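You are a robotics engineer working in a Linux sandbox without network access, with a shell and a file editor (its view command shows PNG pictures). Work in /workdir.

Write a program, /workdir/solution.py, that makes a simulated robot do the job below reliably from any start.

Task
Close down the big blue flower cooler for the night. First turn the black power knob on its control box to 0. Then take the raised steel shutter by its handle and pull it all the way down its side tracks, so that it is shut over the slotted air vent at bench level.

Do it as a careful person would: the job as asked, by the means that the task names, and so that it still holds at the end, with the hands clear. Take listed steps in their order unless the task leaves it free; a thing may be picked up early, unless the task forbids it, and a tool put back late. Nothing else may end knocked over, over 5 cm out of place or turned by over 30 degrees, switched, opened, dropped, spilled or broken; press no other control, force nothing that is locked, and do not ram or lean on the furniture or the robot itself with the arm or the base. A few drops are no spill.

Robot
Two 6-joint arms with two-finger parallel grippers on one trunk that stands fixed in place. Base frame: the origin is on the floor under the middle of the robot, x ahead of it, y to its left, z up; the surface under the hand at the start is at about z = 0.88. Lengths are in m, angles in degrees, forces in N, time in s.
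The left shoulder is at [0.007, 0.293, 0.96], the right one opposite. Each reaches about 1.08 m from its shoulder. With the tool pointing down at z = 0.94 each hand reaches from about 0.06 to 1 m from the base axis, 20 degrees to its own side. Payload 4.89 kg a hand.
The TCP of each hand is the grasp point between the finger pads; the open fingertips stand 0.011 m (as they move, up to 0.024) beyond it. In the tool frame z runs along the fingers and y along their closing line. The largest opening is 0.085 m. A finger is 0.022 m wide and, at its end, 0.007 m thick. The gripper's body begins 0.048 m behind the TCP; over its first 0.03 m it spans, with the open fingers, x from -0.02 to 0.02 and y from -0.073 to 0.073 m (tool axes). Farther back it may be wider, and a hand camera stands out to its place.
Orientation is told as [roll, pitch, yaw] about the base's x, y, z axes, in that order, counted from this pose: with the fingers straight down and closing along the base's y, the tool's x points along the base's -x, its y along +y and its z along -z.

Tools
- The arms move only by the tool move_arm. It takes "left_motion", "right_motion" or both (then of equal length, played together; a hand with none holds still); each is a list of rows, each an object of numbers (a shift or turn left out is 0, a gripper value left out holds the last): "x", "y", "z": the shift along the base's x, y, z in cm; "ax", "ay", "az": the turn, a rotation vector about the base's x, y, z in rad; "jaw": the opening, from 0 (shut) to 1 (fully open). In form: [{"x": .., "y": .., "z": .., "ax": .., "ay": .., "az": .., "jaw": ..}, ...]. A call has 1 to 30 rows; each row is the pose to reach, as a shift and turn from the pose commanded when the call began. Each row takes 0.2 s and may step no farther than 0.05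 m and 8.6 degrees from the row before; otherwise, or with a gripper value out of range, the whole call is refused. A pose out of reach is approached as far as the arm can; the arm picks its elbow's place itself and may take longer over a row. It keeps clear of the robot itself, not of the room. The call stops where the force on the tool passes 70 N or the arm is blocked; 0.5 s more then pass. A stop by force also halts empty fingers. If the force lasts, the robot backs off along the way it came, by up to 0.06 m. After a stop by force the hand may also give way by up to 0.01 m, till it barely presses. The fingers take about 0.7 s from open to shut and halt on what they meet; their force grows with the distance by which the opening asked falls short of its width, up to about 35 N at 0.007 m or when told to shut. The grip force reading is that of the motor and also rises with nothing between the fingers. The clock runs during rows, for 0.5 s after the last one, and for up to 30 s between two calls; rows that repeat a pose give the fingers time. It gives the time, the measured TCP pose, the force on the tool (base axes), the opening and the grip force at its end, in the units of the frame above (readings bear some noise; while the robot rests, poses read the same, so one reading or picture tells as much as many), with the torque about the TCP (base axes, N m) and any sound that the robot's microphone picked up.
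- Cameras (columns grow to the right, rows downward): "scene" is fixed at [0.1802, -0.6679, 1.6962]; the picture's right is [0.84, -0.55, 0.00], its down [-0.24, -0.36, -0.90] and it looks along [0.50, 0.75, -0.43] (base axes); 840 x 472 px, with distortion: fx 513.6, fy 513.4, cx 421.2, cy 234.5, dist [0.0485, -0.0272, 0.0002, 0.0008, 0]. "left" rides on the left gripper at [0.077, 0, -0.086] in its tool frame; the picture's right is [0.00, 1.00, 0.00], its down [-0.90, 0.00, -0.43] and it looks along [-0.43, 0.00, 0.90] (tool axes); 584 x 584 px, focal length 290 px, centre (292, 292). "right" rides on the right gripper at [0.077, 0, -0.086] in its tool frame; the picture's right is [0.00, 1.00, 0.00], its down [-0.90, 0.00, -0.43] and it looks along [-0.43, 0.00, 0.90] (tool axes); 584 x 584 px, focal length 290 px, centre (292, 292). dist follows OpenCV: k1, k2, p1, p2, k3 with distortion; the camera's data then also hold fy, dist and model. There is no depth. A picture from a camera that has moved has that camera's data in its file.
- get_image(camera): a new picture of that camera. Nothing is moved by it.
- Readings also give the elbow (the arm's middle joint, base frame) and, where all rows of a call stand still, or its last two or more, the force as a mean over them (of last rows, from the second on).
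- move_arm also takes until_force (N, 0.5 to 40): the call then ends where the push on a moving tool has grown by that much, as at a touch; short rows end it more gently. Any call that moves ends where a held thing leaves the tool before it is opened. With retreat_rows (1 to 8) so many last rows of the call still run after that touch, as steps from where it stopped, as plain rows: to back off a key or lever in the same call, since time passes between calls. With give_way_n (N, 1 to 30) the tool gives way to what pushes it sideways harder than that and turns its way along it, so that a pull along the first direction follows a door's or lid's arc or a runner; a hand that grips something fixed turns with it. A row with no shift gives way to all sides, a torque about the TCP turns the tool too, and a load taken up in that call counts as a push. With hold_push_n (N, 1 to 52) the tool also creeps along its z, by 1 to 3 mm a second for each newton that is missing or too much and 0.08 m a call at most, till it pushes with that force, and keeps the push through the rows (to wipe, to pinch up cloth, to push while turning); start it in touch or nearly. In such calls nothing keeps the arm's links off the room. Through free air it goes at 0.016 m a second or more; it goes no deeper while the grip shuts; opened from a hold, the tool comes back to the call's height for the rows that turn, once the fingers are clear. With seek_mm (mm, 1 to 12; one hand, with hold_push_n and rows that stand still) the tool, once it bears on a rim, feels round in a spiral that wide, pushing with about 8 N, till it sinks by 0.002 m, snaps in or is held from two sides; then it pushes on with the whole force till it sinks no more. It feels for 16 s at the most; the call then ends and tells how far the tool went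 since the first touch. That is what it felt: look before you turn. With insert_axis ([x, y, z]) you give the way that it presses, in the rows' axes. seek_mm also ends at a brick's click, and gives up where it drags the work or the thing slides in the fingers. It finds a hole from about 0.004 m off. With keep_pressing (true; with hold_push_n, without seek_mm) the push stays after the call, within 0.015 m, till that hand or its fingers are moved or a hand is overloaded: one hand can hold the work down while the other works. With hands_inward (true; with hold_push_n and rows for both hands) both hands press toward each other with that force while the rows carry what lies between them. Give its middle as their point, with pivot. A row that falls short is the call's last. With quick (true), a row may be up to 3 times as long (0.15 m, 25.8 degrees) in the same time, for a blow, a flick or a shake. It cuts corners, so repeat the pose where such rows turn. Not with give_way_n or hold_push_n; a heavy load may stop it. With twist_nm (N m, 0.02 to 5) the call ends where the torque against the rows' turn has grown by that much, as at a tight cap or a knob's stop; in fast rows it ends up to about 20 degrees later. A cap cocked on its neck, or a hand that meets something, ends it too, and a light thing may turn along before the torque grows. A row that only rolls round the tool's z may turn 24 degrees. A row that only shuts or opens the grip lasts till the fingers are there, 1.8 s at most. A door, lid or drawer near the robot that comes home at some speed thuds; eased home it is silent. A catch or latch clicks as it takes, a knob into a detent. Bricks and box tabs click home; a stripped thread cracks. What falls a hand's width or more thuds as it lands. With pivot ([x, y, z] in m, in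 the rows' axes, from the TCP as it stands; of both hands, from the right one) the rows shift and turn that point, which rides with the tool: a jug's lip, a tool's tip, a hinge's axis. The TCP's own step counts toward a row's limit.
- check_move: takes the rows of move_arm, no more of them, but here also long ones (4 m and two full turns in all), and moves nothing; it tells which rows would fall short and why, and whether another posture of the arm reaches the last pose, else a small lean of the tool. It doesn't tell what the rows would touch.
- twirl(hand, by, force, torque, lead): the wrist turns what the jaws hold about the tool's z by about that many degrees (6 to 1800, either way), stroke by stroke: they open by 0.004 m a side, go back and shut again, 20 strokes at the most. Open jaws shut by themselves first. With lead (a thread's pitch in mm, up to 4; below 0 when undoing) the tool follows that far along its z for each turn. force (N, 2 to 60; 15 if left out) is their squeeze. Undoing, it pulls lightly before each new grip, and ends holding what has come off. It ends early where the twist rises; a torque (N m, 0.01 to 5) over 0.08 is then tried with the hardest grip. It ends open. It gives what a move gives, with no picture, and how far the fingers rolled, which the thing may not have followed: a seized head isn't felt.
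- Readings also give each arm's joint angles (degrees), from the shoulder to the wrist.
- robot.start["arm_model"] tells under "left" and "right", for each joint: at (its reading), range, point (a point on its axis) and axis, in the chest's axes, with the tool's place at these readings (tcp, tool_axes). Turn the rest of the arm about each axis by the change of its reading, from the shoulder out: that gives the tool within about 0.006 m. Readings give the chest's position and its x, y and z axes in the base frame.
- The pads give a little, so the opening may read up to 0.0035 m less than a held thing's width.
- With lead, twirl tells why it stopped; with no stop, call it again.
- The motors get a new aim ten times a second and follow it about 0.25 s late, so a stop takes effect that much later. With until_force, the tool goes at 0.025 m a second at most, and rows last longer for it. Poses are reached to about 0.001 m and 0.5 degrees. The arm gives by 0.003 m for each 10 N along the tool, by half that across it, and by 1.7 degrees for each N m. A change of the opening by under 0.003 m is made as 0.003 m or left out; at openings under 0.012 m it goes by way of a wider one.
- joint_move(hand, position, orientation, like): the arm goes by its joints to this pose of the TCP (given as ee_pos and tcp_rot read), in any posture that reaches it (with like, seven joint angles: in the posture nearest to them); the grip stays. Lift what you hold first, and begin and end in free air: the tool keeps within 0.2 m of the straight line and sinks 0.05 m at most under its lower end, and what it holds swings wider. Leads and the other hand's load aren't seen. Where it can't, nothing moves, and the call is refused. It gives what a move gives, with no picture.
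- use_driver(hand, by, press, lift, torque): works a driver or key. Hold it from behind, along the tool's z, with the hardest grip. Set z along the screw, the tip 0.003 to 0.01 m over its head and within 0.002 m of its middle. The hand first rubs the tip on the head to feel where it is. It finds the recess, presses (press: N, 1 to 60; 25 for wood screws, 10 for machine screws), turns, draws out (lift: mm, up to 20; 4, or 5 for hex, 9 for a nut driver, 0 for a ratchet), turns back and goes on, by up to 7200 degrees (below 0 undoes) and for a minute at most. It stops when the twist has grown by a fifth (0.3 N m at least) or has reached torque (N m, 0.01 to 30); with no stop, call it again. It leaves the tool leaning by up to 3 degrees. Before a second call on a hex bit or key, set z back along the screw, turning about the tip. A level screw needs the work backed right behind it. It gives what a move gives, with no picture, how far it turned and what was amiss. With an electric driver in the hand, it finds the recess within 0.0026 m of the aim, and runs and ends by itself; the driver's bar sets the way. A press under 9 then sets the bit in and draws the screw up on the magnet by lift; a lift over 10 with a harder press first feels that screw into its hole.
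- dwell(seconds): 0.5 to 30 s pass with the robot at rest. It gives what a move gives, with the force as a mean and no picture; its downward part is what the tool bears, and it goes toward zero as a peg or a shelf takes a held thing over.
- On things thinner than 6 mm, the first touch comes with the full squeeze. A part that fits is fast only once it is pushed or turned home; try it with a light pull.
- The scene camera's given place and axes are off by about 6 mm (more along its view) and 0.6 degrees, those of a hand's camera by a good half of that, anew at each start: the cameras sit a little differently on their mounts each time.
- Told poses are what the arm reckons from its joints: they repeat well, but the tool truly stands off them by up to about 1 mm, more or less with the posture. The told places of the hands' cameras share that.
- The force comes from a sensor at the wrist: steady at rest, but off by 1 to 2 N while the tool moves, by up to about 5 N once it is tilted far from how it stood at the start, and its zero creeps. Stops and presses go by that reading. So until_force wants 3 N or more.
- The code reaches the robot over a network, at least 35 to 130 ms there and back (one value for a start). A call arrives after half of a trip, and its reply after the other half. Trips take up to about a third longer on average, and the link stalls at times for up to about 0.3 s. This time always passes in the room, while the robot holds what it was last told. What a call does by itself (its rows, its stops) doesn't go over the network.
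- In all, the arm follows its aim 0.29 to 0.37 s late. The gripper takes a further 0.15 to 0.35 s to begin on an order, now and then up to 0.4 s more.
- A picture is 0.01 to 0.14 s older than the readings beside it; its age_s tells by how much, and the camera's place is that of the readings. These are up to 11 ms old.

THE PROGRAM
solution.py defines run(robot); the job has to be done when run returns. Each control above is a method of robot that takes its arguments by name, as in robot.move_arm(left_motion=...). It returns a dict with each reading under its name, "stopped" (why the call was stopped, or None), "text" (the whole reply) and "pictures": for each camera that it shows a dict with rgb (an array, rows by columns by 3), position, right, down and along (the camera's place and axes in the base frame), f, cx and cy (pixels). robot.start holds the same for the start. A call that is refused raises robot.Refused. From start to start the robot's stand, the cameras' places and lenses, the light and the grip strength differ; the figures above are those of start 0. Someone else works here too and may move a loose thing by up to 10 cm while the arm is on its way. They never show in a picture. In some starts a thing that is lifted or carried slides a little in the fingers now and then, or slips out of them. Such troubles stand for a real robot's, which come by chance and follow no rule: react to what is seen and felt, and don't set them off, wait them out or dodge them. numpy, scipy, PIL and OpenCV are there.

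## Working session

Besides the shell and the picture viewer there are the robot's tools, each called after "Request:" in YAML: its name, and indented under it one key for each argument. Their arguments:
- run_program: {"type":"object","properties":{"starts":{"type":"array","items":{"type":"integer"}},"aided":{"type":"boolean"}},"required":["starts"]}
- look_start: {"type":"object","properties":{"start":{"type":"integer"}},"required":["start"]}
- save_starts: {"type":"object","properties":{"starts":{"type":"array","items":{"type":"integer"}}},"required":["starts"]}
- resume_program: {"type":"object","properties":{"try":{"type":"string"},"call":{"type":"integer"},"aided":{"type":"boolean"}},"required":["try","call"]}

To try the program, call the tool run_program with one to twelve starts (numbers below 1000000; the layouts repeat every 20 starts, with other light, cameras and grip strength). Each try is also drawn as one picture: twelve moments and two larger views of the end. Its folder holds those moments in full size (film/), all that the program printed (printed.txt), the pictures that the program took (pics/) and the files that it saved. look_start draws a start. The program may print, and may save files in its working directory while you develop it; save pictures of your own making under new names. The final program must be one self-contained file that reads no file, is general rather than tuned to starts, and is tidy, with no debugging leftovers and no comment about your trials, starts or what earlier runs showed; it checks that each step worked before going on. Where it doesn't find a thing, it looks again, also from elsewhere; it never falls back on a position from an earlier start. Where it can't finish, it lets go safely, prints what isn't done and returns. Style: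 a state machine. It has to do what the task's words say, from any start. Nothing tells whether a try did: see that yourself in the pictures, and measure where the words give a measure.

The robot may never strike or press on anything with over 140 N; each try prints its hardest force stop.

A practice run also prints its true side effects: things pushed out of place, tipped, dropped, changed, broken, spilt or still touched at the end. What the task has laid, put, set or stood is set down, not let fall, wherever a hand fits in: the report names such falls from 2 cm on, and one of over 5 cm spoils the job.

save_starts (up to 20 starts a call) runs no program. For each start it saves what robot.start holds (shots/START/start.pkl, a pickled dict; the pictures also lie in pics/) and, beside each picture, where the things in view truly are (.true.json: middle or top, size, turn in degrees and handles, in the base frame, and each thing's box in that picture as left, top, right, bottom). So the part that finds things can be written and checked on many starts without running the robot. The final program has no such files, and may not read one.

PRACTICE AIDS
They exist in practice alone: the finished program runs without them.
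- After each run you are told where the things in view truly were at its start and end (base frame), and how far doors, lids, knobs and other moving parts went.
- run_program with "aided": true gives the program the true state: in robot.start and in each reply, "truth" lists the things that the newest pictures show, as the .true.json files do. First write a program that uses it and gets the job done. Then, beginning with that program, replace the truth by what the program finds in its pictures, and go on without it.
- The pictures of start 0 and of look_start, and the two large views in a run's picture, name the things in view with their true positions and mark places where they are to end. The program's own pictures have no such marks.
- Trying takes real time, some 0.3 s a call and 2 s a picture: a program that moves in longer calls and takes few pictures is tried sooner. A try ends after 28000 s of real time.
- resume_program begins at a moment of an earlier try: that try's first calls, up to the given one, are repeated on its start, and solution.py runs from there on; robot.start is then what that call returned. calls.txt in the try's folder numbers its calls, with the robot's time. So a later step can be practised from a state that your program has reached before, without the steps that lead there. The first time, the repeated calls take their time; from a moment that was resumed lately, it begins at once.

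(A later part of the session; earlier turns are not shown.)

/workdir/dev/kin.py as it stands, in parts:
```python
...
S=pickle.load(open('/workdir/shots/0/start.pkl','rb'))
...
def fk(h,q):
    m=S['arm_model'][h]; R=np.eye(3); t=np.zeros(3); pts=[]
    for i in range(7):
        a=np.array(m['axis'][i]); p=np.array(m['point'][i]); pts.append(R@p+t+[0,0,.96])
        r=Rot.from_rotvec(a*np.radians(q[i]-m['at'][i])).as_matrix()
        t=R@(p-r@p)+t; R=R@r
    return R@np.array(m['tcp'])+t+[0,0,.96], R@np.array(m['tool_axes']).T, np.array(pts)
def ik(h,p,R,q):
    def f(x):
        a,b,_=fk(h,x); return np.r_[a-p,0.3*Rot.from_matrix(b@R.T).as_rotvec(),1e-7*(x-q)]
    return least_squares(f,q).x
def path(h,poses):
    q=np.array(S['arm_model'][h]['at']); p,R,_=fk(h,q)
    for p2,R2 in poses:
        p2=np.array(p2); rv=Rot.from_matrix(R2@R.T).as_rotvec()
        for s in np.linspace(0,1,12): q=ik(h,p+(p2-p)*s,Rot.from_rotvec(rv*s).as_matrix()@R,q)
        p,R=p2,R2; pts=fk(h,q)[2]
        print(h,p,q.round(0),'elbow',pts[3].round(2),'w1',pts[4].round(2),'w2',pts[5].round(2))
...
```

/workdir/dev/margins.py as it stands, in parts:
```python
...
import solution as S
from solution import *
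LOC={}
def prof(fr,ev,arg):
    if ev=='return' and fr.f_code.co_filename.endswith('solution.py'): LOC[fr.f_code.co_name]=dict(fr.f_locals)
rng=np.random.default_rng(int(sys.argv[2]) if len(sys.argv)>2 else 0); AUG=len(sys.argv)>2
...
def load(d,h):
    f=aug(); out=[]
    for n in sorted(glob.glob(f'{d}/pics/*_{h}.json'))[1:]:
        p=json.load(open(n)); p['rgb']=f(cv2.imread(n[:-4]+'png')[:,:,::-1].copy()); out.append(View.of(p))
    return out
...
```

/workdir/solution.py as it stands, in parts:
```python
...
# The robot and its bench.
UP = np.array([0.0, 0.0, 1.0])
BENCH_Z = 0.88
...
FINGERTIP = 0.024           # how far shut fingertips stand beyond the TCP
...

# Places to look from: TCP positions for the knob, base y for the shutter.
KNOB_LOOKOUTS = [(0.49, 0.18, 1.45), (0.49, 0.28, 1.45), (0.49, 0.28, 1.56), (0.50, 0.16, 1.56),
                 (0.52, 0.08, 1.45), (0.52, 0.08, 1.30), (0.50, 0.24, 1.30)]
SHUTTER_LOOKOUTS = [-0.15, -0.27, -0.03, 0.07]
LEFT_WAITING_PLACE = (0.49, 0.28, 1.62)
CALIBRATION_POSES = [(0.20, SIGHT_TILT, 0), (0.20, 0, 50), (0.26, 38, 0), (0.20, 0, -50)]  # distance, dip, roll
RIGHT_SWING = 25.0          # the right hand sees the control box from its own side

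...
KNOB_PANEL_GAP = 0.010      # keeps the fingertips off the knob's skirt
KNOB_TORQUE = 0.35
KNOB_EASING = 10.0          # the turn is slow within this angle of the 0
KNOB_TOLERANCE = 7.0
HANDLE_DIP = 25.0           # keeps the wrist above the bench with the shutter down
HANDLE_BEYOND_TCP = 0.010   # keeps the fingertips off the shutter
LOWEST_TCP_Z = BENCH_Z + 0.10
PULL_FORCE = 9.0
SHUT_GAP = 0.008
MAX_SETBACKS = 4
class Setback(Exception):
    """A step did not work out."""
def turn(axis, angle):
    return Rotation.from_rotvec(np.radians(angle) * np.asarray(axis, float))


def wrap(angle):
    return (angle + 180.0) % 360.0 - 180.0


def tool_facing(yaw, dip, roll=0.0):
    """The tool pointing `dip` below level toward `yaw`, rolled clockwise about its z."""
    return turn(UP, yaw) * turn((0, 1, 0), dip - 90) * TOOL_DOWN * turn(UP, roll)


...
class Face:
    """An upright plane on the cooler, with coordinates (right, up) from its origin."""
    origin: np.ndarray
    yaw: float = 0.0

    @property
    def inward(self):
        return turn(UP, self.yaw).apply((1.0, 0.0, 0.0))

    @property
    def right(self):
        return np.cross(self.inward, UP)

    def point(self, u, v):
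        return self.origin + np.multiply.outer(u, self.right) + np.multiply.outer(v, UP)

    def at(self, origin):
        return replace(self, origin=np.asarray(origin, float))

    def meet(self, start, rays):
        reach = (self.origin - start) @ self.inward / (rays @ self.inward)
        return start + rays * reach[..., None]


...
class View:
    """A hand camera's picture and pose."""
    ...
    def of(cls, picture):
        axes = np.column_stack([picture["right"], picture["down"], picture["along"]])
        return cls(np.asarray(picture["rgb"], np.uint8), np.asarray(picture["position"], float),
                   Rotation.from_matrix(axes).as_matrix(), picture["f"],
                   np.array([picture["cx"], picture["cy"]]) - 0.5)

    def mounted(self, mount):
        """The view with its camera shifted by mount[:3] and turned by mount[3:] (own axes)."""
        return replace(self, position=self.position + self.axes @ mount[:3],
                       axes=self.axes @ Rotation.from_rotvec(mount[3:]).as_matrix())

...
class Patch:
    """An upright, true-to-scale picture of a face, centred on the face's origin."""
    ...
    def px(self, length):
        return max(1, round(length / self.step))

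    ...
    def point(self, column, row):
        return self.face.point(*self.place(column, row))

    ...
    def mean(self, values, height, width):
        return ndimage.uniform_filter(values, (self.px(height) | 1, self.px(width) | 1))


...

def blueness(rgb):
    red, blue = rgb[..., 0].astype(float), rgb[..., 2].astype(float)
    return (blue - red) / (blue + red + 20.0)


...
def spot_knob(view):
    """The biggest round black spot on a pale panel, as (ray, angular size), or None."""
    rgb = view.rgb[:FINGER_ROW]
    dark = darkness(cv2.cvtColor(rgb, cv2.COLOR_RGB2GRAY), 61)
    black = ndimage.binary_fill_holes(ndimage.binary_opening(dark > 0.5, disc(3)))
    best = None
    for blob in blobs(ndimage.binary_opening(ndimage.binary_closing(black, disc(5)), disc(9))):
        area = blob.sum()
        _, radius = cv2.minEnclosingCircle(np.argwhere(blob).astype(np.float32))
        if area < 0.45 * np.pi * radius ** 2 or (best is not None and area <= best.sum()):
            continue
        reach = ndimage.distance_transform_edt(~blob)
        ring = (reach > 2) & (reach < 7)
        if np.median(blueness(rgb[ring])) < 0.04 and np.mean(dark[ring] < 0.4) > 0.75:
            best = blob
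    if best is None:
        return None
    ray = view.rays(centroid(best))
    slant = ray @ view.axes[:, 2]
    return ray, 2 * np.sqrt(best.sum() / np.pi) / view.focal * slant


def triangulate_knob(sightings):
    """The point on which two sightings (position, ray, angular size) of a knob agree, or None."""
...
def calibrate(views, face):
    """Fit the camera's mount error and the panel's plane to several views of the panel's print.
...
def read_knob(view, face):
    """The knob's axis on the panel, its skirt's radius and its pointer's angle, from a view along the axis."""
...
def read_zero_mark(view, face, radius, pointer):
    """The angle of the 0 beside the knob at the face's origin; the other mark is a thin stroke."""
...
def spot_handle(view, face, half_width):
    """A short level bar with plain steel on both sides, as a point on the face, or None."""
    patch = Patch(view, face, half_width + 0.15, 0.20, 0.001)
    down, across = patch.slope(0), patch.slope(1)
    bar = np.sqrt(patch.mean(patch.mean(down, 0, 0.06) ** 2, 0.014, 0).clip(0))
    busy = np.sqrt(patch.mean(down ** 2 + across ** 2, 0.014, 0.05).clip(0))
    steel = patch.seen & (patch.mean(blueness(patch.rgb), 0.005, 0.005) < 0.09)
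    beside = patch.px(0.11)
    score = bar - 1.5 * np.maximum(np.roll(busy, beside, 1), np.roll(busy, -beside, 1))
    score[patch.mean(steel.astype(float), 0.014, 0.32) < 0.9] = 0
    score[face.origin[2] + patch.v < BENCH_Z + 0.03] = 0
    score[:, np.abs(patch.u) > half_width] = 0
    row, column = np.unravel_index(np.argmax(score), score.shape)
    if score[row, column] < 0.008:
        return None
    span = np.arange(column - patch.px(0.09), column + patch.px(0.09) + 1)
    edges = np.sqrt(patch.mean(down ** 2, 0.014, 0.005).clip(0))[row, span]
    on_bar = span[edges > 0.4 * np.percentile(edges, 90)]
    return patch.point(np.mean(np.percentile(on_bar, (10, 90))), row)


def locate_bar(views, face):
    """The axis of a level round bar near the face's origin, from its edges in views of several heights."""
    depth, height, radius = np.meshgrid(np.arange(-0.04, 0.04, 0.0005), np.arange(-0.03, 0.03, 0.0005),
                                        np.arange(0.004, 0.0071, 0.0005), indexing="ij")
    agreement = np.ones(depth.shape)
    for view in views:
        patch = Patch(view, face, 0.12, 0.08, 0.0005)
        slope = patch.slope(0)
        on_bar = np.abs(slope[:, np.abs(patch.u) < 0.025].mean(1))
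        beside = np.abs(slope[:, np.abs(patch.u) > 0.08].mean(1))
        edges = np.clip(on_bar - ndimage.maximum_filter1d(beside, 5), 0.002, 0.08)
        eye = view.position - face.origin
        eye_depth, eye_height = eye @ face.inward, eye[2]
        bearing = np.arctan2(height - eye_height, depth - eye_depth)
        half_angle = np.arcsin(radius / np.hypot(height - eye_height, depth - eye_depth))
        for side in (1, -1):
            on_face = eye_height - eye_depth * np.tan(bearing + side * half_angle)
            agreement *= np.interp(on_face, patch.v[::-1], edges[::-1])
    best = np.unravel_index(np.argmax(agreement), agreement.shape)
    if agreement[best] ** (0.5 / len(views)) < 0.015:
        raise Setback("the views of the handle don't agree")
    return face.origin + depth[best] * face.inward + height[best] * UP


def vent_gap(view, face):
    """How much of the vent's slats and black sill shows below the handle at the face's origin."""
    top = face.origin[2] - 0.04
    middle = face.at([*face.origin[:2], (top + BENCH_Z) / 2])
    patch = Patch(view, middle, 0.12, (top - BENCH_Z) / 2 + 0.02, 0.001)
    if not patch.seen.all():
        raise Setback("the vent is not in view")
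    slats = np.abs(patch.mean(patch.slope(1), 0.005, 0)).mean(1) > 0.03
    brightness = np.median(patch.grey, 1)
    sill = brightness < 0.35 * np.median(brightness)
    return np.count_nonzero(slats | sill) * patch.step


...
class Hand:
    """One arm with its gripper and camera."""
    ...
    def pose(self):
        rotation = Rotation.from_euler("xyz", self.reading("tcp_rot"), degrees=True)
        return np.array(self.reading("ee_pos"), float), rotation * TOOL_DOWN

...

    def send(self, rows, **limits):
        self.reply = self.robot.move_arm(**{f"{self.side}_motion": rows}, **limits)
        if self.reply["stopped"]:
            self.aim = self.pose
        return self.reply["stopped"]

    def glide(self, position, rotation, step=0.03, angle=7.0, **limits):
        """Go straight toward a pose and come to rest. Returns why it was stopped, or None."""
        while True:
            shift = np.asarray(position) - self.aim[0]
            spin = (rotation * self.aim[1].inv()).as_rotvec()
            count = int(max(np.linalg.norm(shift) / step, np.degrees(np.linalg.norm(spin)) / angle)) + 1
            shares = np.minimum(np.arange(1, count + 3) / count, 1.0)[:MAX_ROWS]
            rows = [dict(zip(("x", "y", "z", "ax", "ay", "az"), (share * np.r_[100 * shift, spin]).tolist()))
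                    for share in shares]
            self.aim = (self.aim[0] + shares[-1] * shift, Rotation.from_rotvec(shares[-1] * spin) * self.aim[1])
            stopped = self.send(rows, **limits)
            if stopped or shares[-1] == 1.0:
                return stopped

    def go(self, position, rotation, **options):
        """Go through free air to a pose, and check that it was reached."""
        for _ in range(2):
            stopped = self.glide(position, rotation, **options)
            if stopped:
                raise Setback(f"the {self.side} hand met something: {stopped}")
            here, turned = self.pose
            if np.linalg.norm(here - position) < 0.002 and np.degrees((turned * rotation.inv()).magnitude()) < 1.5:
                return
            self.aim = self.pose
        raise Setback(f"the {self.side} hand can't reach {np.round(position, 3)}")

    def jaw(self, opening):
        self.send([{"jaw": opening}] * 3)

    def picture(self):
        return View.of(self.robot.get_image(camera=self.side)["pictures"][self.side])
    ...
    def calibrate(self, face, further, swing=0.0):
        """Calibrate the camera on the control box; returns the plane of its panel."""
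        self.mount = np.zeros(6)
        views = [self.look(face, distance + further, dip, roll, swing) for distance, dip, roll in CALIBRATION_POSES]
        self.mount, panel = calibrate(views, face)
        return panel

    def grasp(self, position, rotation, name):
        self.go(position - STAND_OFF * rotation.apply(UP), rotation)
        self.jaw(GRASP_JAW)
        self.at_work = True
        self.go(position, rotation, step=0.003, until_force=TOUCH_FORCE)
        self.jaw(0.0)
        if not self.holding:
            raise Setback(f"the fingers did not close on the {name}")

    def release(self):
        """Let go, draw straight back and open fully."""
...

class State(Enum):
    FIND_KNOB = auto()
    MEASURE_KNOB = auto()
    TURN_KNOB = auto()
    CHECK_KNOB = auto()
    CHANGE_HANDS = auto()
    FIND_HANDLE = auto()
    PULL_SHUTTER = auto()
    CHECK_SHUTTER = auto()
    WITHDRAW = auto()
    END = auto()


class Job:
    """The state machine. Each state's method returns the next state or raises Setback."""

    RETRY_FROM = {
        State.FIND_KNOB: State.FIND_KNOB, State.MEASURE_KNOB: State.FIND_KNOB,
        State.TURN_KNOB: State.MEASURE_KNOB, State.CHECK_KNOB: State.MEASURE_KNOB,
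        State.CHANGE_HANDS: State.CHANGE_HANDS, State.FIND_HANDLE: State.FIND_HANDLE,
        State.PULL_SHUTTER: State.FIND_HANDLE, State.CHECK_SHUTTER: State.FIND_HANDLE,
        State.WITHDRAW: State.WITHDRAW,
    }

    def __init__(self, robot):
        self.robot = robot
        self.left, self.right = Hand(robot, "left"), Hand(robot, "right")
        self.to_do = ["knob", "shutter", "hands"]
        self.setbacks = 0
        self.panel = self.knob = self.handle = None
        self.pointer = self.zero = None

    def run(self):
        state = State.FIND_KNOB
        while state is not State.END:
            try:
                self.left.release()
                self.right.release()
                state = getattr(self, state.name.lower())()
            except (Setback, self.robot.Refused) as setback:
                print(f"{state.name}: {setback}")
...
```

View /workdir/runs/005_start6/film.png

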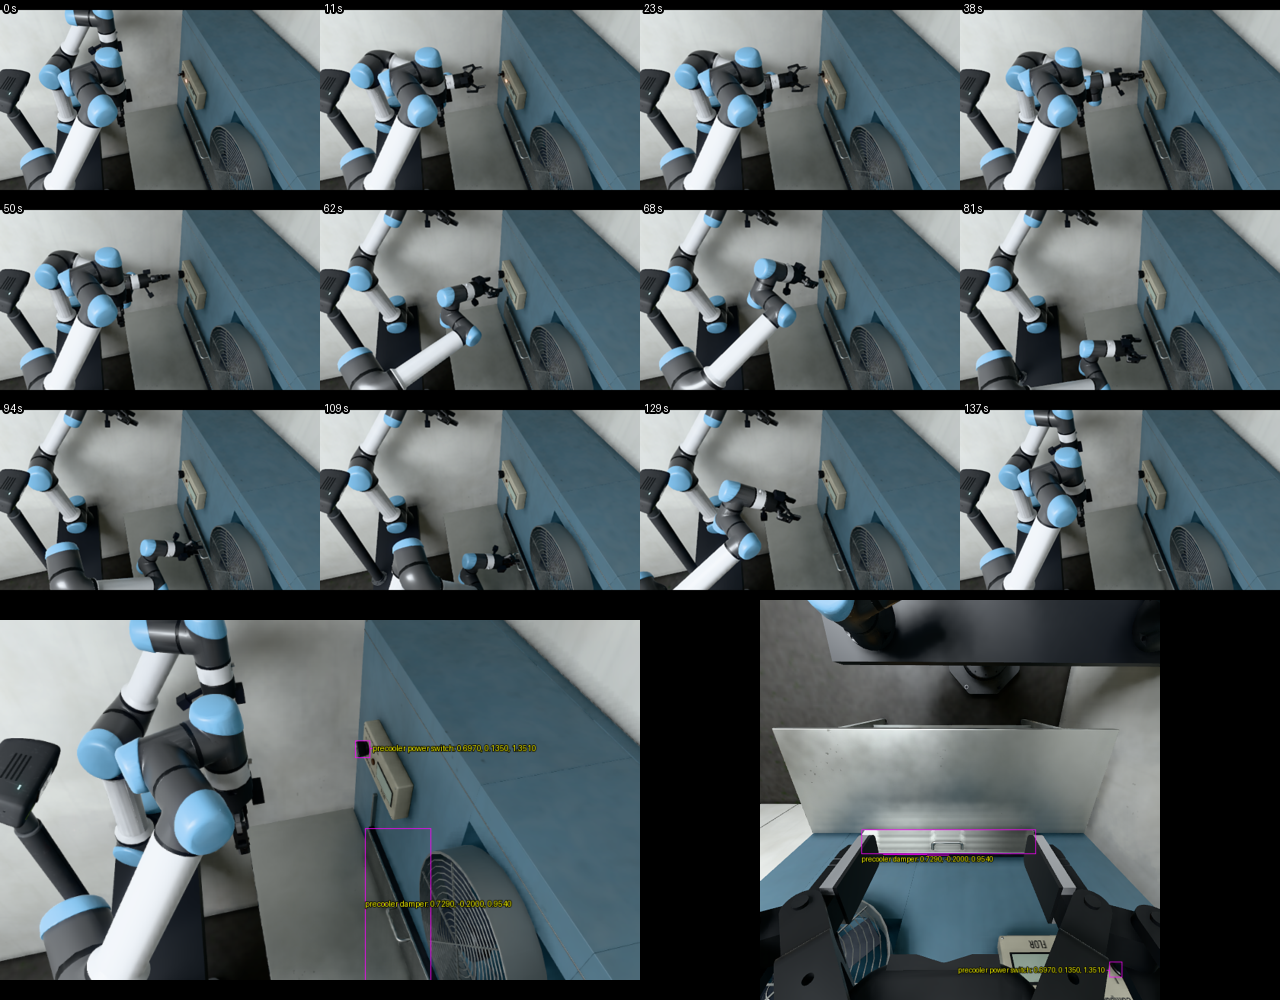

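```bash
cd /workdir; python3 - <<'E'
s=open('solution.py').read()
def rep(a,b):
    global s
    assert s.count(a)==1,a
    s=s.replace(a,b)
rep('''def blueness(rgb):
    red, blue = rgb[..., 0].astype(float), rgb[..., 2].astype(float)
    return (blue - red) / (blue + red + 20.0)
''','''def is_blue(rgb):
    red, blue = rgb[..., 0].astype(float), rgb[..., 2].astype(float)
    return (blue - red) / (blue + red + 20.0) > 0.12
''')
rep("if np.median(blueness(rgb[ring])) < 0.04 and","if np.mean(is_blue(rgb[ring])) < 0.5 and")
rep("np.mean(dark[ring] < 0.4) > 0.75","np.mean(dark[ring] < 0.4) > 0.7")
rep("steel = patch.seen & (patch.mean(blueness(patch.rgb), 0.005, 0.005) < 0.09)","steel = patch.seen & ~is_blue(cv2.blur(patch.rgb, (5, 5)))")
rep("if score[row, column] < 0.008:","if score[row, column] < 0.025:")
rep("edges = np.clip(on_bar - ndimage.maximum_filter1d(beside, 5), 0.002, 0.08)","edges = np.maximum(on_bar - ndimage.maximum_filter1d(beside, 5), 0.002)")
rep("np.arange(0.004, 0.0071, 0.0005)","np.arange(0.0045, 0.0071, 0.0005)")
a=s.index('def vent_gap'); b=s.index('    if not patch.seen.all()')
s=s[:a]+'''def vent_gap(view, face):
    """How tall a strip of slats or black sill shows at bench level, below the face's origin."""
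    patch = Patch(view, face.at_height(BENCH_Z + 0.03), 0.12, 0.05, 0.001)
'''+s[b:]
rep('''    def meet(self, start, rays):''','''    def at_height(self, z):
        return self.at([*self.origin[:2], z])

    def meet(self, start, rays):''')
rep('''(0.50, 0.16, 1.56),
                 (0.52, 0.08, 1.45), (0.52, 0.08, 1.30), (0.50, 0.24, 1.30)]''','''(0.51, 0.16, 1.56),
                 (0.52, 0.12, 1.42), (0.53, 0.14, 1.30), (0.52, 0.26, 1.30)]''')
rep('''RIGHT_SWING =''','''HANDLE_POSES = [(0.26, 55), (0.22, 38), (0.20, 20)]                                        # distance, dip
RIGHT_SWING =''')
rep("# Places to look from: TCP positions for the knob, base y for the shutter.","# Places to look from: TCP positions when seeking the knob, base y when seeking the handle.")
rep("SHUTTER_LOOKOUTS = [","HANDLE_LOOKOUTS = [")
rep('''    def send(self, rows, **limits):
        self.reply = self.robot.move_arm(**{f"{self.side}_motion": rows}, **limits)
        if self.reply["stopped"]:
            self.aim = self.pose
        return self.reply["stopped"]
''','''    def send(self, rows, aim, **limits):
        """Play rows that end at the pose `aim`, and keep track of the commanded pose."""
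        self.reply = self.robot.move_arm(**{f"{self.side}_motion": rows}, **limits)
        self.aim = self.pose if self.reply["stopped"] else aim
        return self.reply["stopped"]
''')
rep('''            self.aim = (self.aim[0] + shares[-1] * shift, Rotation.from_rotvec(shares[-1] * spin) * self.aim[1])
            stopped = self.send(rows, **limits)''','''            aim = (self.aim[0] + shares[-1] * shift, Rotation.from_rotvec(shares[-1] * spin) * self.aim[1])
            stopped = self.send(rows, aim, **limits)''')
rep('''        self.send([{"jaw": opening}] * 3)

    def picture''','''        self.send([{"jaw": opening}] * 3, self.aim)

    def picture''')
rep('''    def grasp(self, position, rotation, name):
''','''    def grasp(self, position, rotation, name):
        """Come in along the tool, feeling for contact, and close on a bar."""
''')
a=s.index('class State(Enum)')
s=s[:a]+'''class State(Enum):
    FIND_KNOB = auto()
    MEASURE_KNOB = auto()
    TURN_KNOB = auto()
    CHECK_KNOB = auto()
    CHANGE_HANDS = auto()
    FIND_HANDLE = auto()
    PULL_SHUTTER = auto()
    CHECK_SHUTTER = auto()
    WITHDRAW = auto()
    END = auto()


class Job:
    """The state machine. Each state's method returns the next state or raises Setback."""

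    RETRY_FROM = {
        State.FIND_KNOB: State.FIND_KNOB,
        State.MEASURE_KNOB: State.FIND_KNOB,
        State.TURN_KNOB: State.MEASURE_KNOB,
        State.CHECK_KNOB: State.MEASURE_KNOB,
        State.CHANGE_HANDS: State.CHANGE_HANDS,
        State.FIND_HANDLE: State.FIND_HANDLE,
        State.PULL_SHUTTER: State.FIND_HANDLE,
        State.CHECK_SHUTTER: State.FIND_HANDLE,
        State.WITHDRAW: State.WITHDRAW,
    }

    def __init__(self, robot):
        self.robot = robot
        self.left, self.right = Hand(robot, "left"), Hand(robot, "right")
        self.not_done = {"knob": "the power knob is not confirmed at 0",
                         "shutter": "the shutter is not confirmed shut",
                         "hands": "the hands are not back at rest"}
        self.setbacks = 0
        self.panel = self.knob = self.handle = None
        self.pointer = self.zero = None

    def run(self):
        state = State.FIND_KNOB
        while state is not State.END:
            try:
                # Every state begins with empty hands, whatever became of the one before.
                self.left.release()
                self.right.release()
                state = getattr(self, state.name.lower())()
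            except (Setback, self.robot.Refused) as setback:
                print(f"{state.name}: {setback}")
                state = self.after_setback(state)
        if self.not_done:
            print("NOT DONE: " + "; ".join(self.not_done.values()))
        else:
            print("Done: the knob is at 0, the shutter is shut and the hands are clear.")

    def after_setback(self, state):
        self.setbacks += 1
        if self.setbacks <= MAX_SETBACKS:
            return self.RETRY_FROM[state]
        self.setbacks = 0
        return State.END if state is State.WITHDRAW else State.WITHDRAW

    def finish(self, part):
        del self.not_done[part]
        self.setbacks = 0

    @property
    def further(self):
        """Extra viewing distance, so that each new attempt looks from elsewhere."""
        return 0.010 * self.setbacks

    def find_knob(self):
        sightings = []
        for lookout in KNOB_LOOKOUTS:
            self.left.go(lookout + self.further * UP, tool_facing(0, 25))
            view = self.left.picture()
            spot = spot_knob(view)
            if spot is not None:
                sightings.append((view.position, *spot))
            rough = triangulate_knob(sightings)
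            if rough is not None:
                self.panel = self.left.calibrate(Face(rough), self.further)
                self.knob = self.panel.at(self.panel.meet(rough, self.panel.inward))
                return State.MEASURE_KNOB
        raise Setback("no knob in sight")

    def look_at_knob(self):
        """Bring the camera onto the knob's axis and update the knob's place and pointer."""
        for _ in range(3):
            view = self.left.look(self.knob, 0.17 + self.further)
            axis, radius, self.pointer = read_knob(view, self.knob)
            miss = np.linalg.norm(axis - self.knob.origin)
            self.knob = self.knob.at(axis)
            if miss < 0.004:
                return view, radius
        raise Setback("the knob's place doesn't settle")

    def measure_knob(self):
        view, radius = self.look_at_knob()
        if self.zero is None:
            self.zero = read_zero_mark(view, self.knob, radius, self.pointer)
        return State.TURN_KNOB

    def turn_knob(self):
        """Grip the bar and turn it toward the 0, easing into the end stop there."""
        position = self.knob.origin - (KNOB_PANEL_GAP + FINGERTIP) * self.knob.inward
        sweep = wrap(self.zero - self.pointer)
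        near = abs(sweep) <= KNOB_EASING
        # The stop lies beyond the 0, on the side away from the top of the dial.
        easing = KNOB_EASING * np.sign(self.zero if near else sweep)

        def turn_by(angle, pace):
            rotation = tool_facing(self.knob.yaw, 0, self.pointer + angle)
            return self.left.glide(position, rotation, angle=pace, twist_nm=KNOB_TORQUE)

        self.left.grasp(position, tool_facing(self.knob.yaw, 0, self.pointer), "knob")
        stopped = None if near else turn_by(sweep - easing, 4.0)
        stopped = stopped or turn_by(sweep + easing, 1.0)
        if not (stopped and self.left.holding):
            raise Setback("the knob's end stop was not felt")
        return State.CHECK_KNOB

    def check_knob(self):
        self.look_at_knob()
        if abs(wrap(self.pointer - self.zero)) > KNOB_TOLERANCE:
            raise Setback("the knob doesn't point to 0")
        self.finish("knob")
        return State.CHANGE_HANDS

    def change_hands(self):
        """Move the left hand out of the way and calibrate the right hand's camera."""
        self.left.go(LEFT_WAITING_PLACE, tool_facing(0, 35))
        self.right.go(*self.right.ready_pose)
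        panel = self.right.calibrate(self.panel.at(self.panel.point(0.05, 0.0)), self.further, RIGHT_SWING)
        if abs((panel.origin - self.panel.origin) @ self.panel.inward) > 0.005:
            raise Setback("the two cameras disagree about the control box")
        return State.FIND_HANDLE

    def find_handle(self):
        for y in HANDLE_LOOKOUTS:
            area = self.panel.at(self.panel.meet(np.array([0.0, y, BENCH_Z + 0.2]), AHEAD))
            rough = spot_handle(self.right.look(area, 0.32 + self.further, 38), area, 0.16)
            if rough is not None:
                area = area.at(rough)
                views = [self.right.look(area, distance + self.further, dip) for distance, dip in HANDLE_POSES]
                self.handle = area.at(locate_bar(views, area))
                return State.PULL_SHUTTER
        raise Setback("no shutter handle in sight")

    def pull_shutter(self):
        """Grip the handle and pull it down until a second pull moves it no further."""
        rotation = tool_facing(self.handle.yaw, HANDLE_DIP, 90)
        grip = self.handle.origin - HANDLE_BEYOND_TCP * rotation.apply(UP)
        self.right.grasp(grip, rotation, "handle")
        for _ in range(4):
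            before = self.right.pose[0][2]
            stopped = self.right.glide([*grip[:2], LOWEST_TCP_Z], rotation, step=0.002, until_force=PULL_FORCE)
            if not self.right.holding:
                raise Setback("the handle slipped from the fingers")
            if not stopped:
                raise Setback("the shutter's end stop was not felt")
            if before - self.right.pose[0][2] < 0.002:
                return State.CHECK_SHUTTER
        raise Setback("the shutter doesn't come to a firm stop")

    def check_shutter(self):
        vent = self.handle.at_height(BENCH_Z + 0.10)
        if vent_gap(self.right.look(vent, 0.27 + self.further, 32), vent) > SHUT_GAP:
            raise Setback("the vent still shows below the shutter")
        self.finish("shutter")
        return State.WITHDRAW

    def withdraw(self):
        for hand in (self.right, self.left):
            if not hand.is_at(*hand.home):
                hand.go(*hand.ready_pose)
                hand.go(*hand.home)
        self.finish("hands")
        return State.END


def run(robot):
    Job(robot).run()
'''
rep('''            here, turned = self.pose
            if np.linalg.norm(here - position) < 0.002 and np.degrees((turned * rotation.inv()).magnitude()) < 1.5:
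                return
''','''            if self.is_at(position, rotation):
                return
''')
rep('''    def send(self, rows''','''    @property
    def ready_pose(self):
        """A pose ahead of home from which the hand passes freely to and from its work."""
        return self.home[0] + 0.15 * AHEAD, tool_facing(0, 35)

    def is_at(self, position, rotation):
        here, turned = self.pose
        return np.linalg.norm(here - position) < 0.002 and (turned * rotation.inv()).magnitude() < np.radians(1.5)

    def send(self, rows''')
rep('''UP = np.array([0.0, 0.0, 1.0])''','''AHEAD = np.array([1.0, 0.0, 0.0])
UP = np.array([0.0, 0.0, 1.0])''')
rep("turn(UP, self.yaw).apply((1.0, 0.0, 0.0))","turn(UP, self.yaw).apply(AHEAD)")
open('solution.py','w').write(s)
E
sed -i 's/^from solution import \*/from solution import *\nblueness=lambda c:(c[...,2]*1.-c[...,0])\/(c[...,2]*1.+c[...,0]+20)/' dev/margins.py
python3 dev/margins.py 'runs/005*' > dev/m0.txt & python3 dev/margins.py 'runs/005*' 2 > dev/m1.txt; wait; grep -h -e ' h\[' -e SETB -e None dev/m0.txt dev/m1.txt
cat > dev/k3.py <<'E'
import sys; sys.path.insert(0,'/workdir/dev'); sys.path.insert(0,'/workdir')
from kin import *
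import solution as Z
def sweep(h,poses):
    q=np.array(S['arm_model'][h]['at']); p,R,_=fk(h,q); ys=[];zs=[];el=[]
    for p2,R2 in poses:
        p2=np.array(p2); R2=R2.as_matrix(); rv=Rot.from_matrix(R2@R.T).as_rotvec()
        for s in np.linspace(0,1,8):
            q=ik(h,p+(p2-p)*s,Rot.from_rotvec(rv*s).as_matrix()@R,q); pts=fk(h,q)[2]; ys.append(abs(pts[3:,1]).max()); zs.append(pts[3:,2].min()); el.append(q[3])
        p,R=p2,R2
    print(h,'max|y| %.3f min z %.3f elbow %.0f..%.0f'%(max(ys),min(zs),min(el),max(el)))
def look(T,d,dip=17,roll=0,sw=0):
    R=Z.tool_facing(sw,dip,roll); return np.array(T)-R.apply(d*Z.turn((0,1,0),-17).apply(Z.UP)+Z.CAMERA_IN_TOOL),R
tf=Z.tool_facing
for f in (0,.04):
  for y in (.135,.235):
    K=[.70,y,1.351]
    sweep('left',[(np.add(l,[0,0,f]),tf(0,25)) for l in Z.KNOB_LOOKOUTS]+[look(K,d+f,a,b) for d,a,b in Z.CALIBRATION_POSES]+[(Z.LEFT_WAITING_PLACE,tf(0,35)),([.52,.12,1.46],tf(0,35)),([.369,.12,1.46],tf(0,90))])
    for hz in (1.13,1.005):
      H=[.71,y-.335,hz]
      sweep('right',[([.51,-.15,1.46],tf(0,35))]+[look([.71,y-.05,1.35],d+f,a,b,25) for d,a,b in Z.CALIBRATION_POSES]+[look([.71,l,1.08],.32+f,38) for l in Z.HANDLE_LOOKOUTS]+[look(H,d+f,a) for d,a in Z.HANDLE_POSES]+[([.687,y-.335,.98],tf(0,25,90)),look([.696,y-.335,.98],.27+f,32),([.51,-.15,1.46],tf(0,35))])
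E
python3 dev/k3.py
```

```text
  n[153, 89, 128] r0.15 h[14. -0. -5.] s0.123 2nd0.000 blue0.00 bar[ 5.4 -0.  -1.5] ag0.134 r0.0045 | gap0.026 sl0.059 dark0.23 | gap0.000 sl0.004 dark0.88
  n[139, 86, 104] r0.18 h[14. -0. -4.] s0.128 2nd0.020 blue0.00 bar[ 1.5 -0.5 -1.5] ag0.163 r0.0045 | gap0.029 sl0.070 dark0.20 | gap0.000 sl0.004 dark0.89
  n[151, 61, 113] r0.26 h[14. -0. -5.] s0.116 2nd0.000 blue0.02 bar[-1.2 -0.4 -1.5] ag0.125 r0.0045 | gap0.025 sl0.075 dark0.27 | gap0.000 sl0.004 dark0.89
  n[137, 76, 116] r0.14 h[14.  0. -6.] s0.111 2nd0.000 blue0.03 bar[ 5.4  0.5 -2. ] ag0.124 r0.0045 | gap0.026 sl0.057 dark0.26 | gap0.000 sl0.003 dark0.91
  n[140, 113, 116] r0.13 h[14. -0. -3.] s0.151 2nd0.000 blue-0.01 bar[11.  -0.5 -1.5] ag0.144 r0.0045 | gap0.029 sl0.068 dark0.25 | gap0.000 sl0.004 dark0.91
  n[147, 66, 116] r0.18 h[14. -2. -3.] s0.106 2nd0.000 blue0.02 bar[10.6 -2.  -2. ] ag0.112 r0.0045 | gap0.027 sl0.068 dark0.26 | gap0.000 sl0.004 dark0.87
  n[135, 97, 126] r0.13 h[14.  1. -7.] s0.137 2nd0.000 blue0.02 bar[ 9.9  1.5 -2.5] ag0.136 r0.0045 | gap0.029 sl0.075 dark0.25 | gap0.000 sl0.004 dark0.86
  n[145, 69, 83] r0.16 h[14. -0. -6.] s0.114 2nd0.000 blue0.00 bar[11.  -0.5 -2. ] ag0.114 r0.0045 | gap0.029 sl0.073 dark0.25 | gap0.000 sl0.004 dark0.91
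  n[131, 55, 75] r0.18 h[14. -1. -4.] s0.103 2nd0.000 blue0.06 bar[11.4 -1.  -1.5] ag0.111 r0.0045 | gap0.025 sl0.044 dark0.24 | gap0.000 sl0.004 dark0.88
  n[151, 58, 120] r0.17 h[14.  0. -4.] s0.076 2nd0.007 blue0.04 bar[ 4.5 -0.  -2. ] ag0.107 r0.0045 | gap0.028 sl0.068 dark0.24 | gap0.000 sl0.005 dark0.89
  n[121, 54, 88] r0.31 h[14. -0. -3.] s0.082 2nd0.000 blue0.05 bar[-1.7 -0.4 -1.5] ag0.107 r0.0045 | gap0.025 sl0.068 dark0.30 | gap0.000 sl0.004 dark0.88
  n[100, 40, 79] r0.18 h[14.  1. -5.] s0.086 2nd0.000 blue0.06 bar[ 3.9  1.  -2. ] ag0.095 r0.0045 | gap0.025 sl0.052 dark0.27 | gap0.000 sl0.003 dark0.90
  n[139, 89, 116] r0.13 h[14. -0. -6.] s0.120 2nd0.000 blue0.02 bar[11.  -0.5 -1.5] ag0.120 r0.0045 | gap0.027 sl0.058 dark0.27 | gap0.000 sl0.004 dark0.90
  n[132, 61, 91] r0.21 h[14. -2. -4.] s0.094 2nd0.000 blue0.02 bar[11.  -2.5 -2. ] ag0.105 r0.0045 SETBACK the vent is not in view
  n[152, 49, 95] r0.15 h[14.  2. -6.] s0.097 2nd0.000 blue0.06 bar[ 9.5  2.  -2. ] ag0.107 r0.0045 | gap0.028 sl0.081 dark0.26 | gap0.000 sl0.004 dark0.85
  n[132, 50, 63] r0.18 h[14. -0. -6.] s0.104 2nd0.000 blue-0.05 bar[10.5 -0.5 -2. ] ag0.102 r0.0045 | gap0.028 sl0.067 dark0.24 | gap0.000 sl0.004 dark0.90
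left max|y| 0.468 min z 1.263 elbow 21..120
right max|y| 0.456 min z 0.992 elbow 26..134
right max|y| 0.456 min z 0.992 elbow 26..134
left max|y| 0.468 min z 1.263 elbow 21..120
right max|y| 0.455 min z 0.993 elbow 26..125
right max|y| 0.455 min z 0.993 elbow 26..125
left max|y| 0.464 min z 1.255 elbow 21..114
right max|y| 0.466 min z 0.992 elbow 26..138
right max|y| 0.466 min z 0.992 elbow 26..138
left max|y| 0.464 min z 1.255 elbow 21..120
right max|y| 0.466 min z 0.993 elbow 26..128
right max|y| 0.466 min z 0.993 elbow 26..128
```

```bash
cd /workdir; cat > dev/bars.py <<'E'
import sys; sys.path.insert(0,'/workdir')
import json, glob, pickle, numpy as np, cv2
from solution import *
D=[]
for d in sorted(sum((glob.glob(a) for a in sys.argv[1:]),[])):
    st=int(d.split('start')[1]); ky=json.load(open(f'shots/{st%20}/pics/000_scene.true.json'))['things'][0]['pivot'][1]
    V=[]
    for n in sorted(glob.glob(f'{d}/pics/*_right.json'))[1:]:
        p=json.load(open(n)); p['rgb']=cv2.imread(n[:-4]+'png')[:,:,::-1].copy(); V.append(View.of(p))
    m,p=calibrate(V[:4],Face(np.array([.71,ky-.09,1.351])))
    D.append((st,np.array([.696,ky-.335,1.13]),[v.mounted(m) for v in V[5:8]]))
pickle.dump(D,open('dev/bars.pkl','wb'))
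rows=[]
for st,H,V in D[1:7:2]:
    row=[]
    for v in V:
        p=Patch(v,Face(H),.07,.02,.00025); im=p.rgb.copy()
        pr=np.log(p.grey[:,np.abs(p.u)<.025].mean(1)+20); c=np.full((161,561,3),255,'u1')
        cv2.polylines(c,[np.c_[np.arange(161)*3.5,150-(pr-4.2)*95].astype('i4')],0,(0,0,0))
        e=v.position-H; k=np.hypot(e[0],e[2])/abs(e[0])
        for sg in(-1,1): x=int((80+sg*20*k)*3.5); cv2.line(c,(x,0),(x,160),(255,0,0))
        row.append(np.vstack([im,c]))
    rows.append(np.hstack(row))
cv2.imwrite('dev/z.png',np.vstack(rows)[:,:,::-1])
E
python3 dev/bars.py 'runs/005*'
```

```text
(no output)
```

View /workdir/dev/z.png

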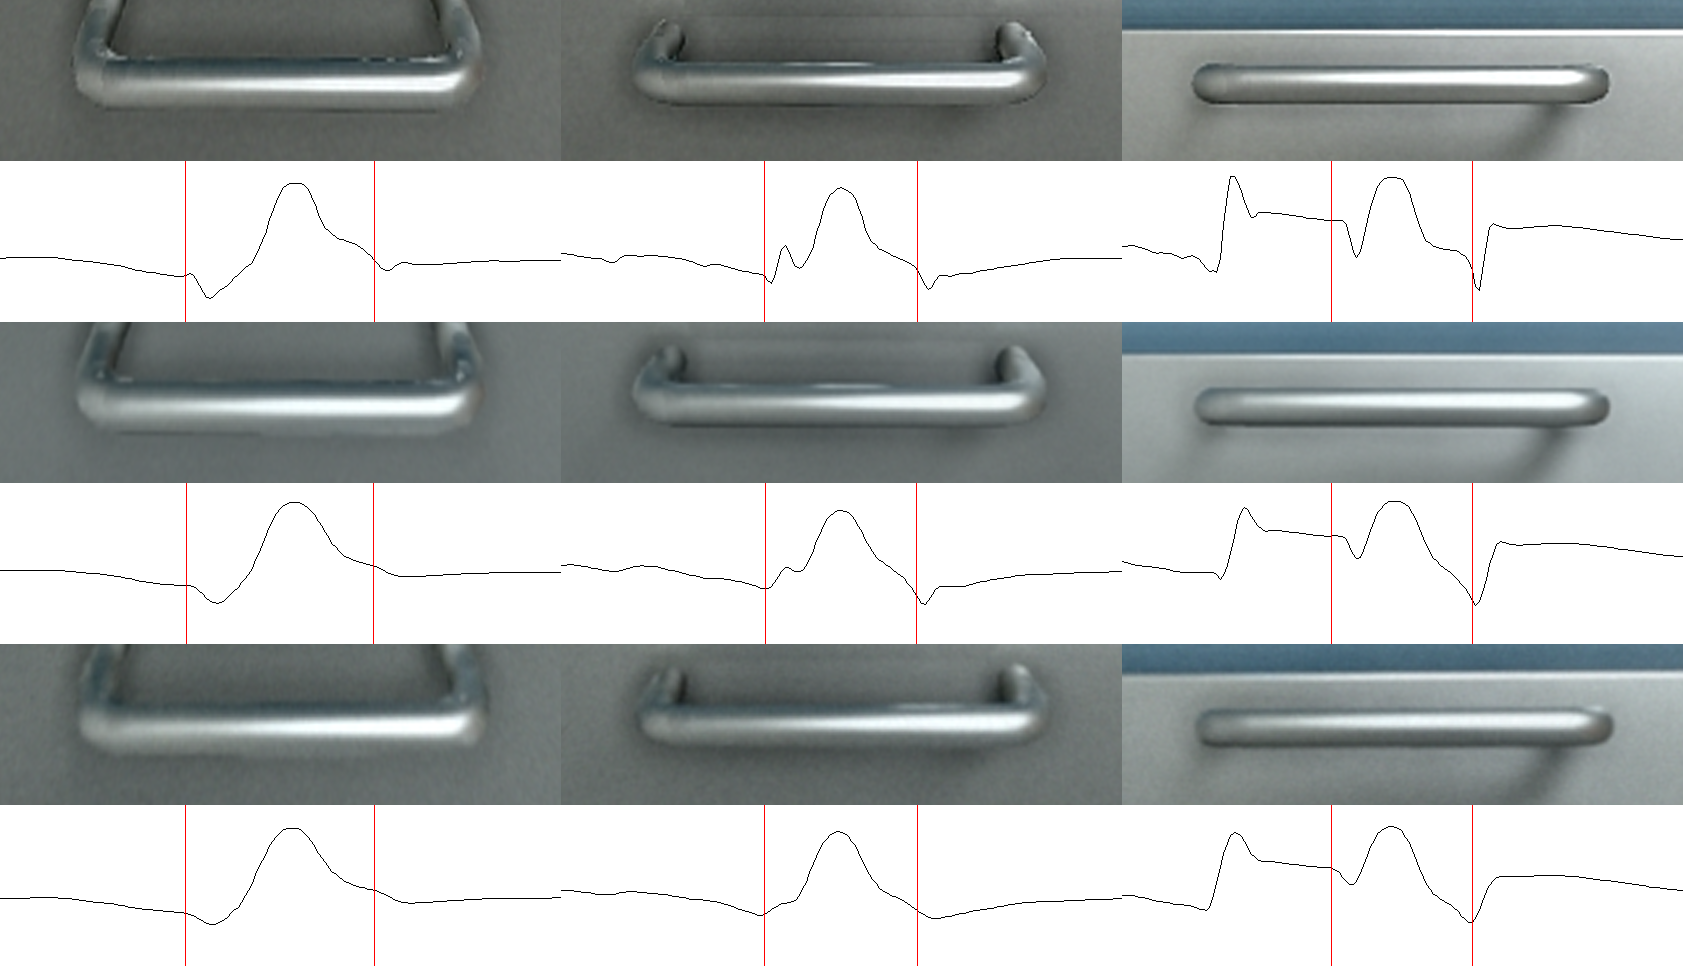

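```bash
cd /workdir; python3 - <<'E'
s=open('solution.py').read()
a=s.index('def locate_bar'); b=s.index('def vent_gap')
s=s[:a]+'''def locate_bar(views, face):
    """The axis of a level round bar near the face's origin, from views at several heights."""
    normals, offsets = [], []
    for view in views:
        # The bar is a band of sharp shading that, unlike the shutter's edge, doesn't run on to the sides.
        patch = Patch(view, face, 0.12, 0.04, 0.0005)
        slope = patch.slope(0)
        on_bar = np.abs(slope[:, np.abs(patch.u) < 0.025].mean(1))
        beside = ndimage.maximum_filter1d(np.abs(slope[:, np.abs(patch.u) > 0.08].mean(1)), 5)
        band = ndimage.gaussian_filter1d(np.tanh((on_bar - beside).clip(0) / 0.05), patch.px(0.0035))
        if band.max() < 0.3:
            raise Setback("the handle's bar can't be made out")
        middle = face.point(0.0, patch.v[np.argmax(band)])
        normal = np.cross(middle - view.position, face.right)
        normal /= np.linalg.norm(normal)
        normals.append((normal @ face.inward, normal[2]))
        offsets.append(normal @ (middle - face.origin))
    depth, height = np.linalg.lstsq(normals, offsets, rcond=None)[0]
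    if np.abs(np.dot(normals, (depth, height)) - offsets).max() > 0.002 or abs(depth) > 0.05:
        raise Setback("the views of the handle don't agree")
    return face.origin + depth * face.inward + height * UP


'''+s[b:]
open('solution.py','w').write(s)
E
cat > dev/bars2.py <<'E'
import sys; sys.path.insert(0,'/workdir')
import pickle, numpy as np
from solution import *
LOC={}
def prof(fr,ev,arg):
    if ev=='return' and fr.f_code.co_name=='locate_bar': LOC.update(fr.f_locals)
sys.setprofile(prof)
rng=np.random.default_rng(0)
for st,H,V in pickle.load(open('dev/bars.pkl','rb')):
    o=f'{st}'
    for g,b,n in ((1,.01,0),(.6,1,5),(1.5,.5,3)):
        W=[replace(v,rgb=np.clip(cv2.GaussianBlur(v.rgb*float(g),(0,0),b)+rng.normal(0,n,v.rgb.shape),0,255).astype('u1')) for v in V]
        try: r=locate_bar(W,Face(H+[.014,0,-.005])); o+=' | %s band%.2f res%.1f'%(((r-H)*1e3).round(1)[::2],LOC['band'].max(),1e3*np.abs(np.dot(LOC['normals'],(LOC['depth'],LOC['height']))-LOC['offsets']).max())
        except Setback as e: o+=f' | {e}'
    print(o)
E
python3 dev/bars2.py
```

```text
1 | [-0.7 -0.4] band0.86 res0.2 | [-0.2 -0.3] band0.85 res0.4 | [-1.1 -1.1] band0.74 res0.6
2 | [ 0.8 -0.9] band0.81 res0.1 | [-0.2 -0.9] band0.85 res0.1 | [ 4.9 -2.6] band0.72 res0.9
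3 | [ 1.3 -1.2] band0.89 res0.0 | [ 0.3 -1. ] band0.84 res0.2 | [ 5. -3.] band0.74 res0.6
4 | [ 1.3 -1.8] band0.88 res0.3 | [ 0.9 -1.5] band0.83 res0.4 | [ 7.6 -4.4] band0.74 res1.2
5 | [ 0.8 -0.7] band0.86 res0.1 | [ 0.8 -0.7] band0.87 res0.1 | [-0.6 -1.3] band0.73 res0.5
6 | [ 0.9 -1. ] band0.84 res0.1 | [ 1.  -1.3] band0.84 res0.4 | [ 5.5 -3. ] band0.72 res0.8
7 | [ 1.4 -2.1] band0.85 res0.0 | [-0.2 -1.1] band0.85 res0.1 | [ 6.6 -4.1] band0.75 res0.7
8 | [ 0.8 -1.6] band0.87 res0.1 | [ 0.8 -1.5] band0.83 res0.4 | [ 6.4 -3.9] band0.76 res1.3
```

```bash
cd /workdir; python3 - <<'E'
s=open('solution.py').read()
a="        band = ndimage.gaussian_filter1d(np.tanh((on_bar - beside).clip(0) / 0.05), patch.px(0.0035))\n        if band.max() < 0.3:"
assert a in s
s=s.replace(a,"        band = ndimage.gaussian_filter1d(np.tanh((on_bar - beside).clip(0) / 0.05), patch.px(0.005))\n        if band.max() < 0.25:")
open('solution.py','w').write(s)
E
python3 dev/bars2.py
cp solution.py dev/clean.py
cat >> solution.py <<'E'


# ---- development only: interrupt the steps to exercise the recovery paths
def run(robot):
    job = Job(robot)
    for name in ("look_at_knob", "find_handle"):
        def wrap_(f=getattr(job, name), name=name):
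            r = f()
            print(name, job.knob.origin.round(4), round(job.pointer, 1), job.handle and job.handle.origin.round(4))
            return r
        setattr(job, name, wrap_)
    n = {"grasp": 0, "turn": 0, "pull": 0}
    grasp, lglide, rglide = job.left.grasp, job.left.glide, job.right.glide
    def short_grasp(p, r, name):
        n["grasp"] += 1
        return grasp(p - AHEAD * 0.03 * (n["grasp"] == 1), r, name)
    def half_turn(p, r, **kw):
        if "twist_nm" in kw:
            n["turn"] += 1
            if n["turn"] == 1:
                lglide(p, tool_facing(0, 0, 5), **kw)
                return "pretend stop"
        return lglide(p, r, **kw)
    def short_pull(p, r, **kw):
        if kw.get("until_force") == PULL_FORCE:
            n["pull"] += 1
            if n["pull"] == 1:
                rglide(np.array([*p[:2], job.right.pose[0][2] - 0.06]), r, **kw)
                job.right.jaw(0.4)
                return "pretend slip"
            if n["pull"] == 2:
                rglide(np.array([*p[:2], job.right.pose[0][2] - 0.053]), r, **kw)
                return "pretend stop"
            if n["pull"] == 3:
                return "pretend stop"
        return rglide(p, r, **kw)
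    job.left.grasp, job.left.glide, job.right.glide = short_grasp, half_turn, short_pull
    global vent_gap
    vg = vent_gap
    def vent_gap(*a):
        g = vg(*a); print("gap", g); return g
    job.run()
E
```

```text
1 | [-0.8  0.1] band0.75 res0.2 | [-0.1 -0.2] band0.75 res0.6 | [-0.2 -0.3] band0.65 res0.4
2 | [ 0.8 -0.9] band0.71 res0.1 | [ 0.3 -0.9] band0.75 res0.2 | [ 1.7 -1.2] band0.64 res0.4
3 | [ 0.2 -0.7] band0.78 res0.0 | [-0.3 -0.6] band0.74 res0.1 | [ 1.2 -1.3] band0.66 res0.3
4 | [ 0.8 -1.3] band0.78 res0.1 | [ 0.9 -1.5] band0.73 res0.4 | [ 4.5 -2.9] band0.64 res0.5
5 | [ 0.3 -0.2] band0.76 res0.0 | [ 0.3 -0.2] band0.77 res0.0 | [ 1.9 -1.1] band0.64 res0.2
6 | [ 0.4 -0.4] band0.75 res0.2 | [ 0.4 -0.9] band0.75 res0.2 | [ 2.5 -1.6] band0.64 res0.0
7 | [ 0.8 -1.7] band0.74 res0.1 | [-0.2 -1.1] band0.75 res0.1 | [ 4.  -2.8] band0.64 res0.3
8 | [ 0.7 -1.1] band0.77 res0.1 | [ 1.3 -1.5] band0.73 res0.3 | [ 2.8 -2.2] band0.66 res0.1
```

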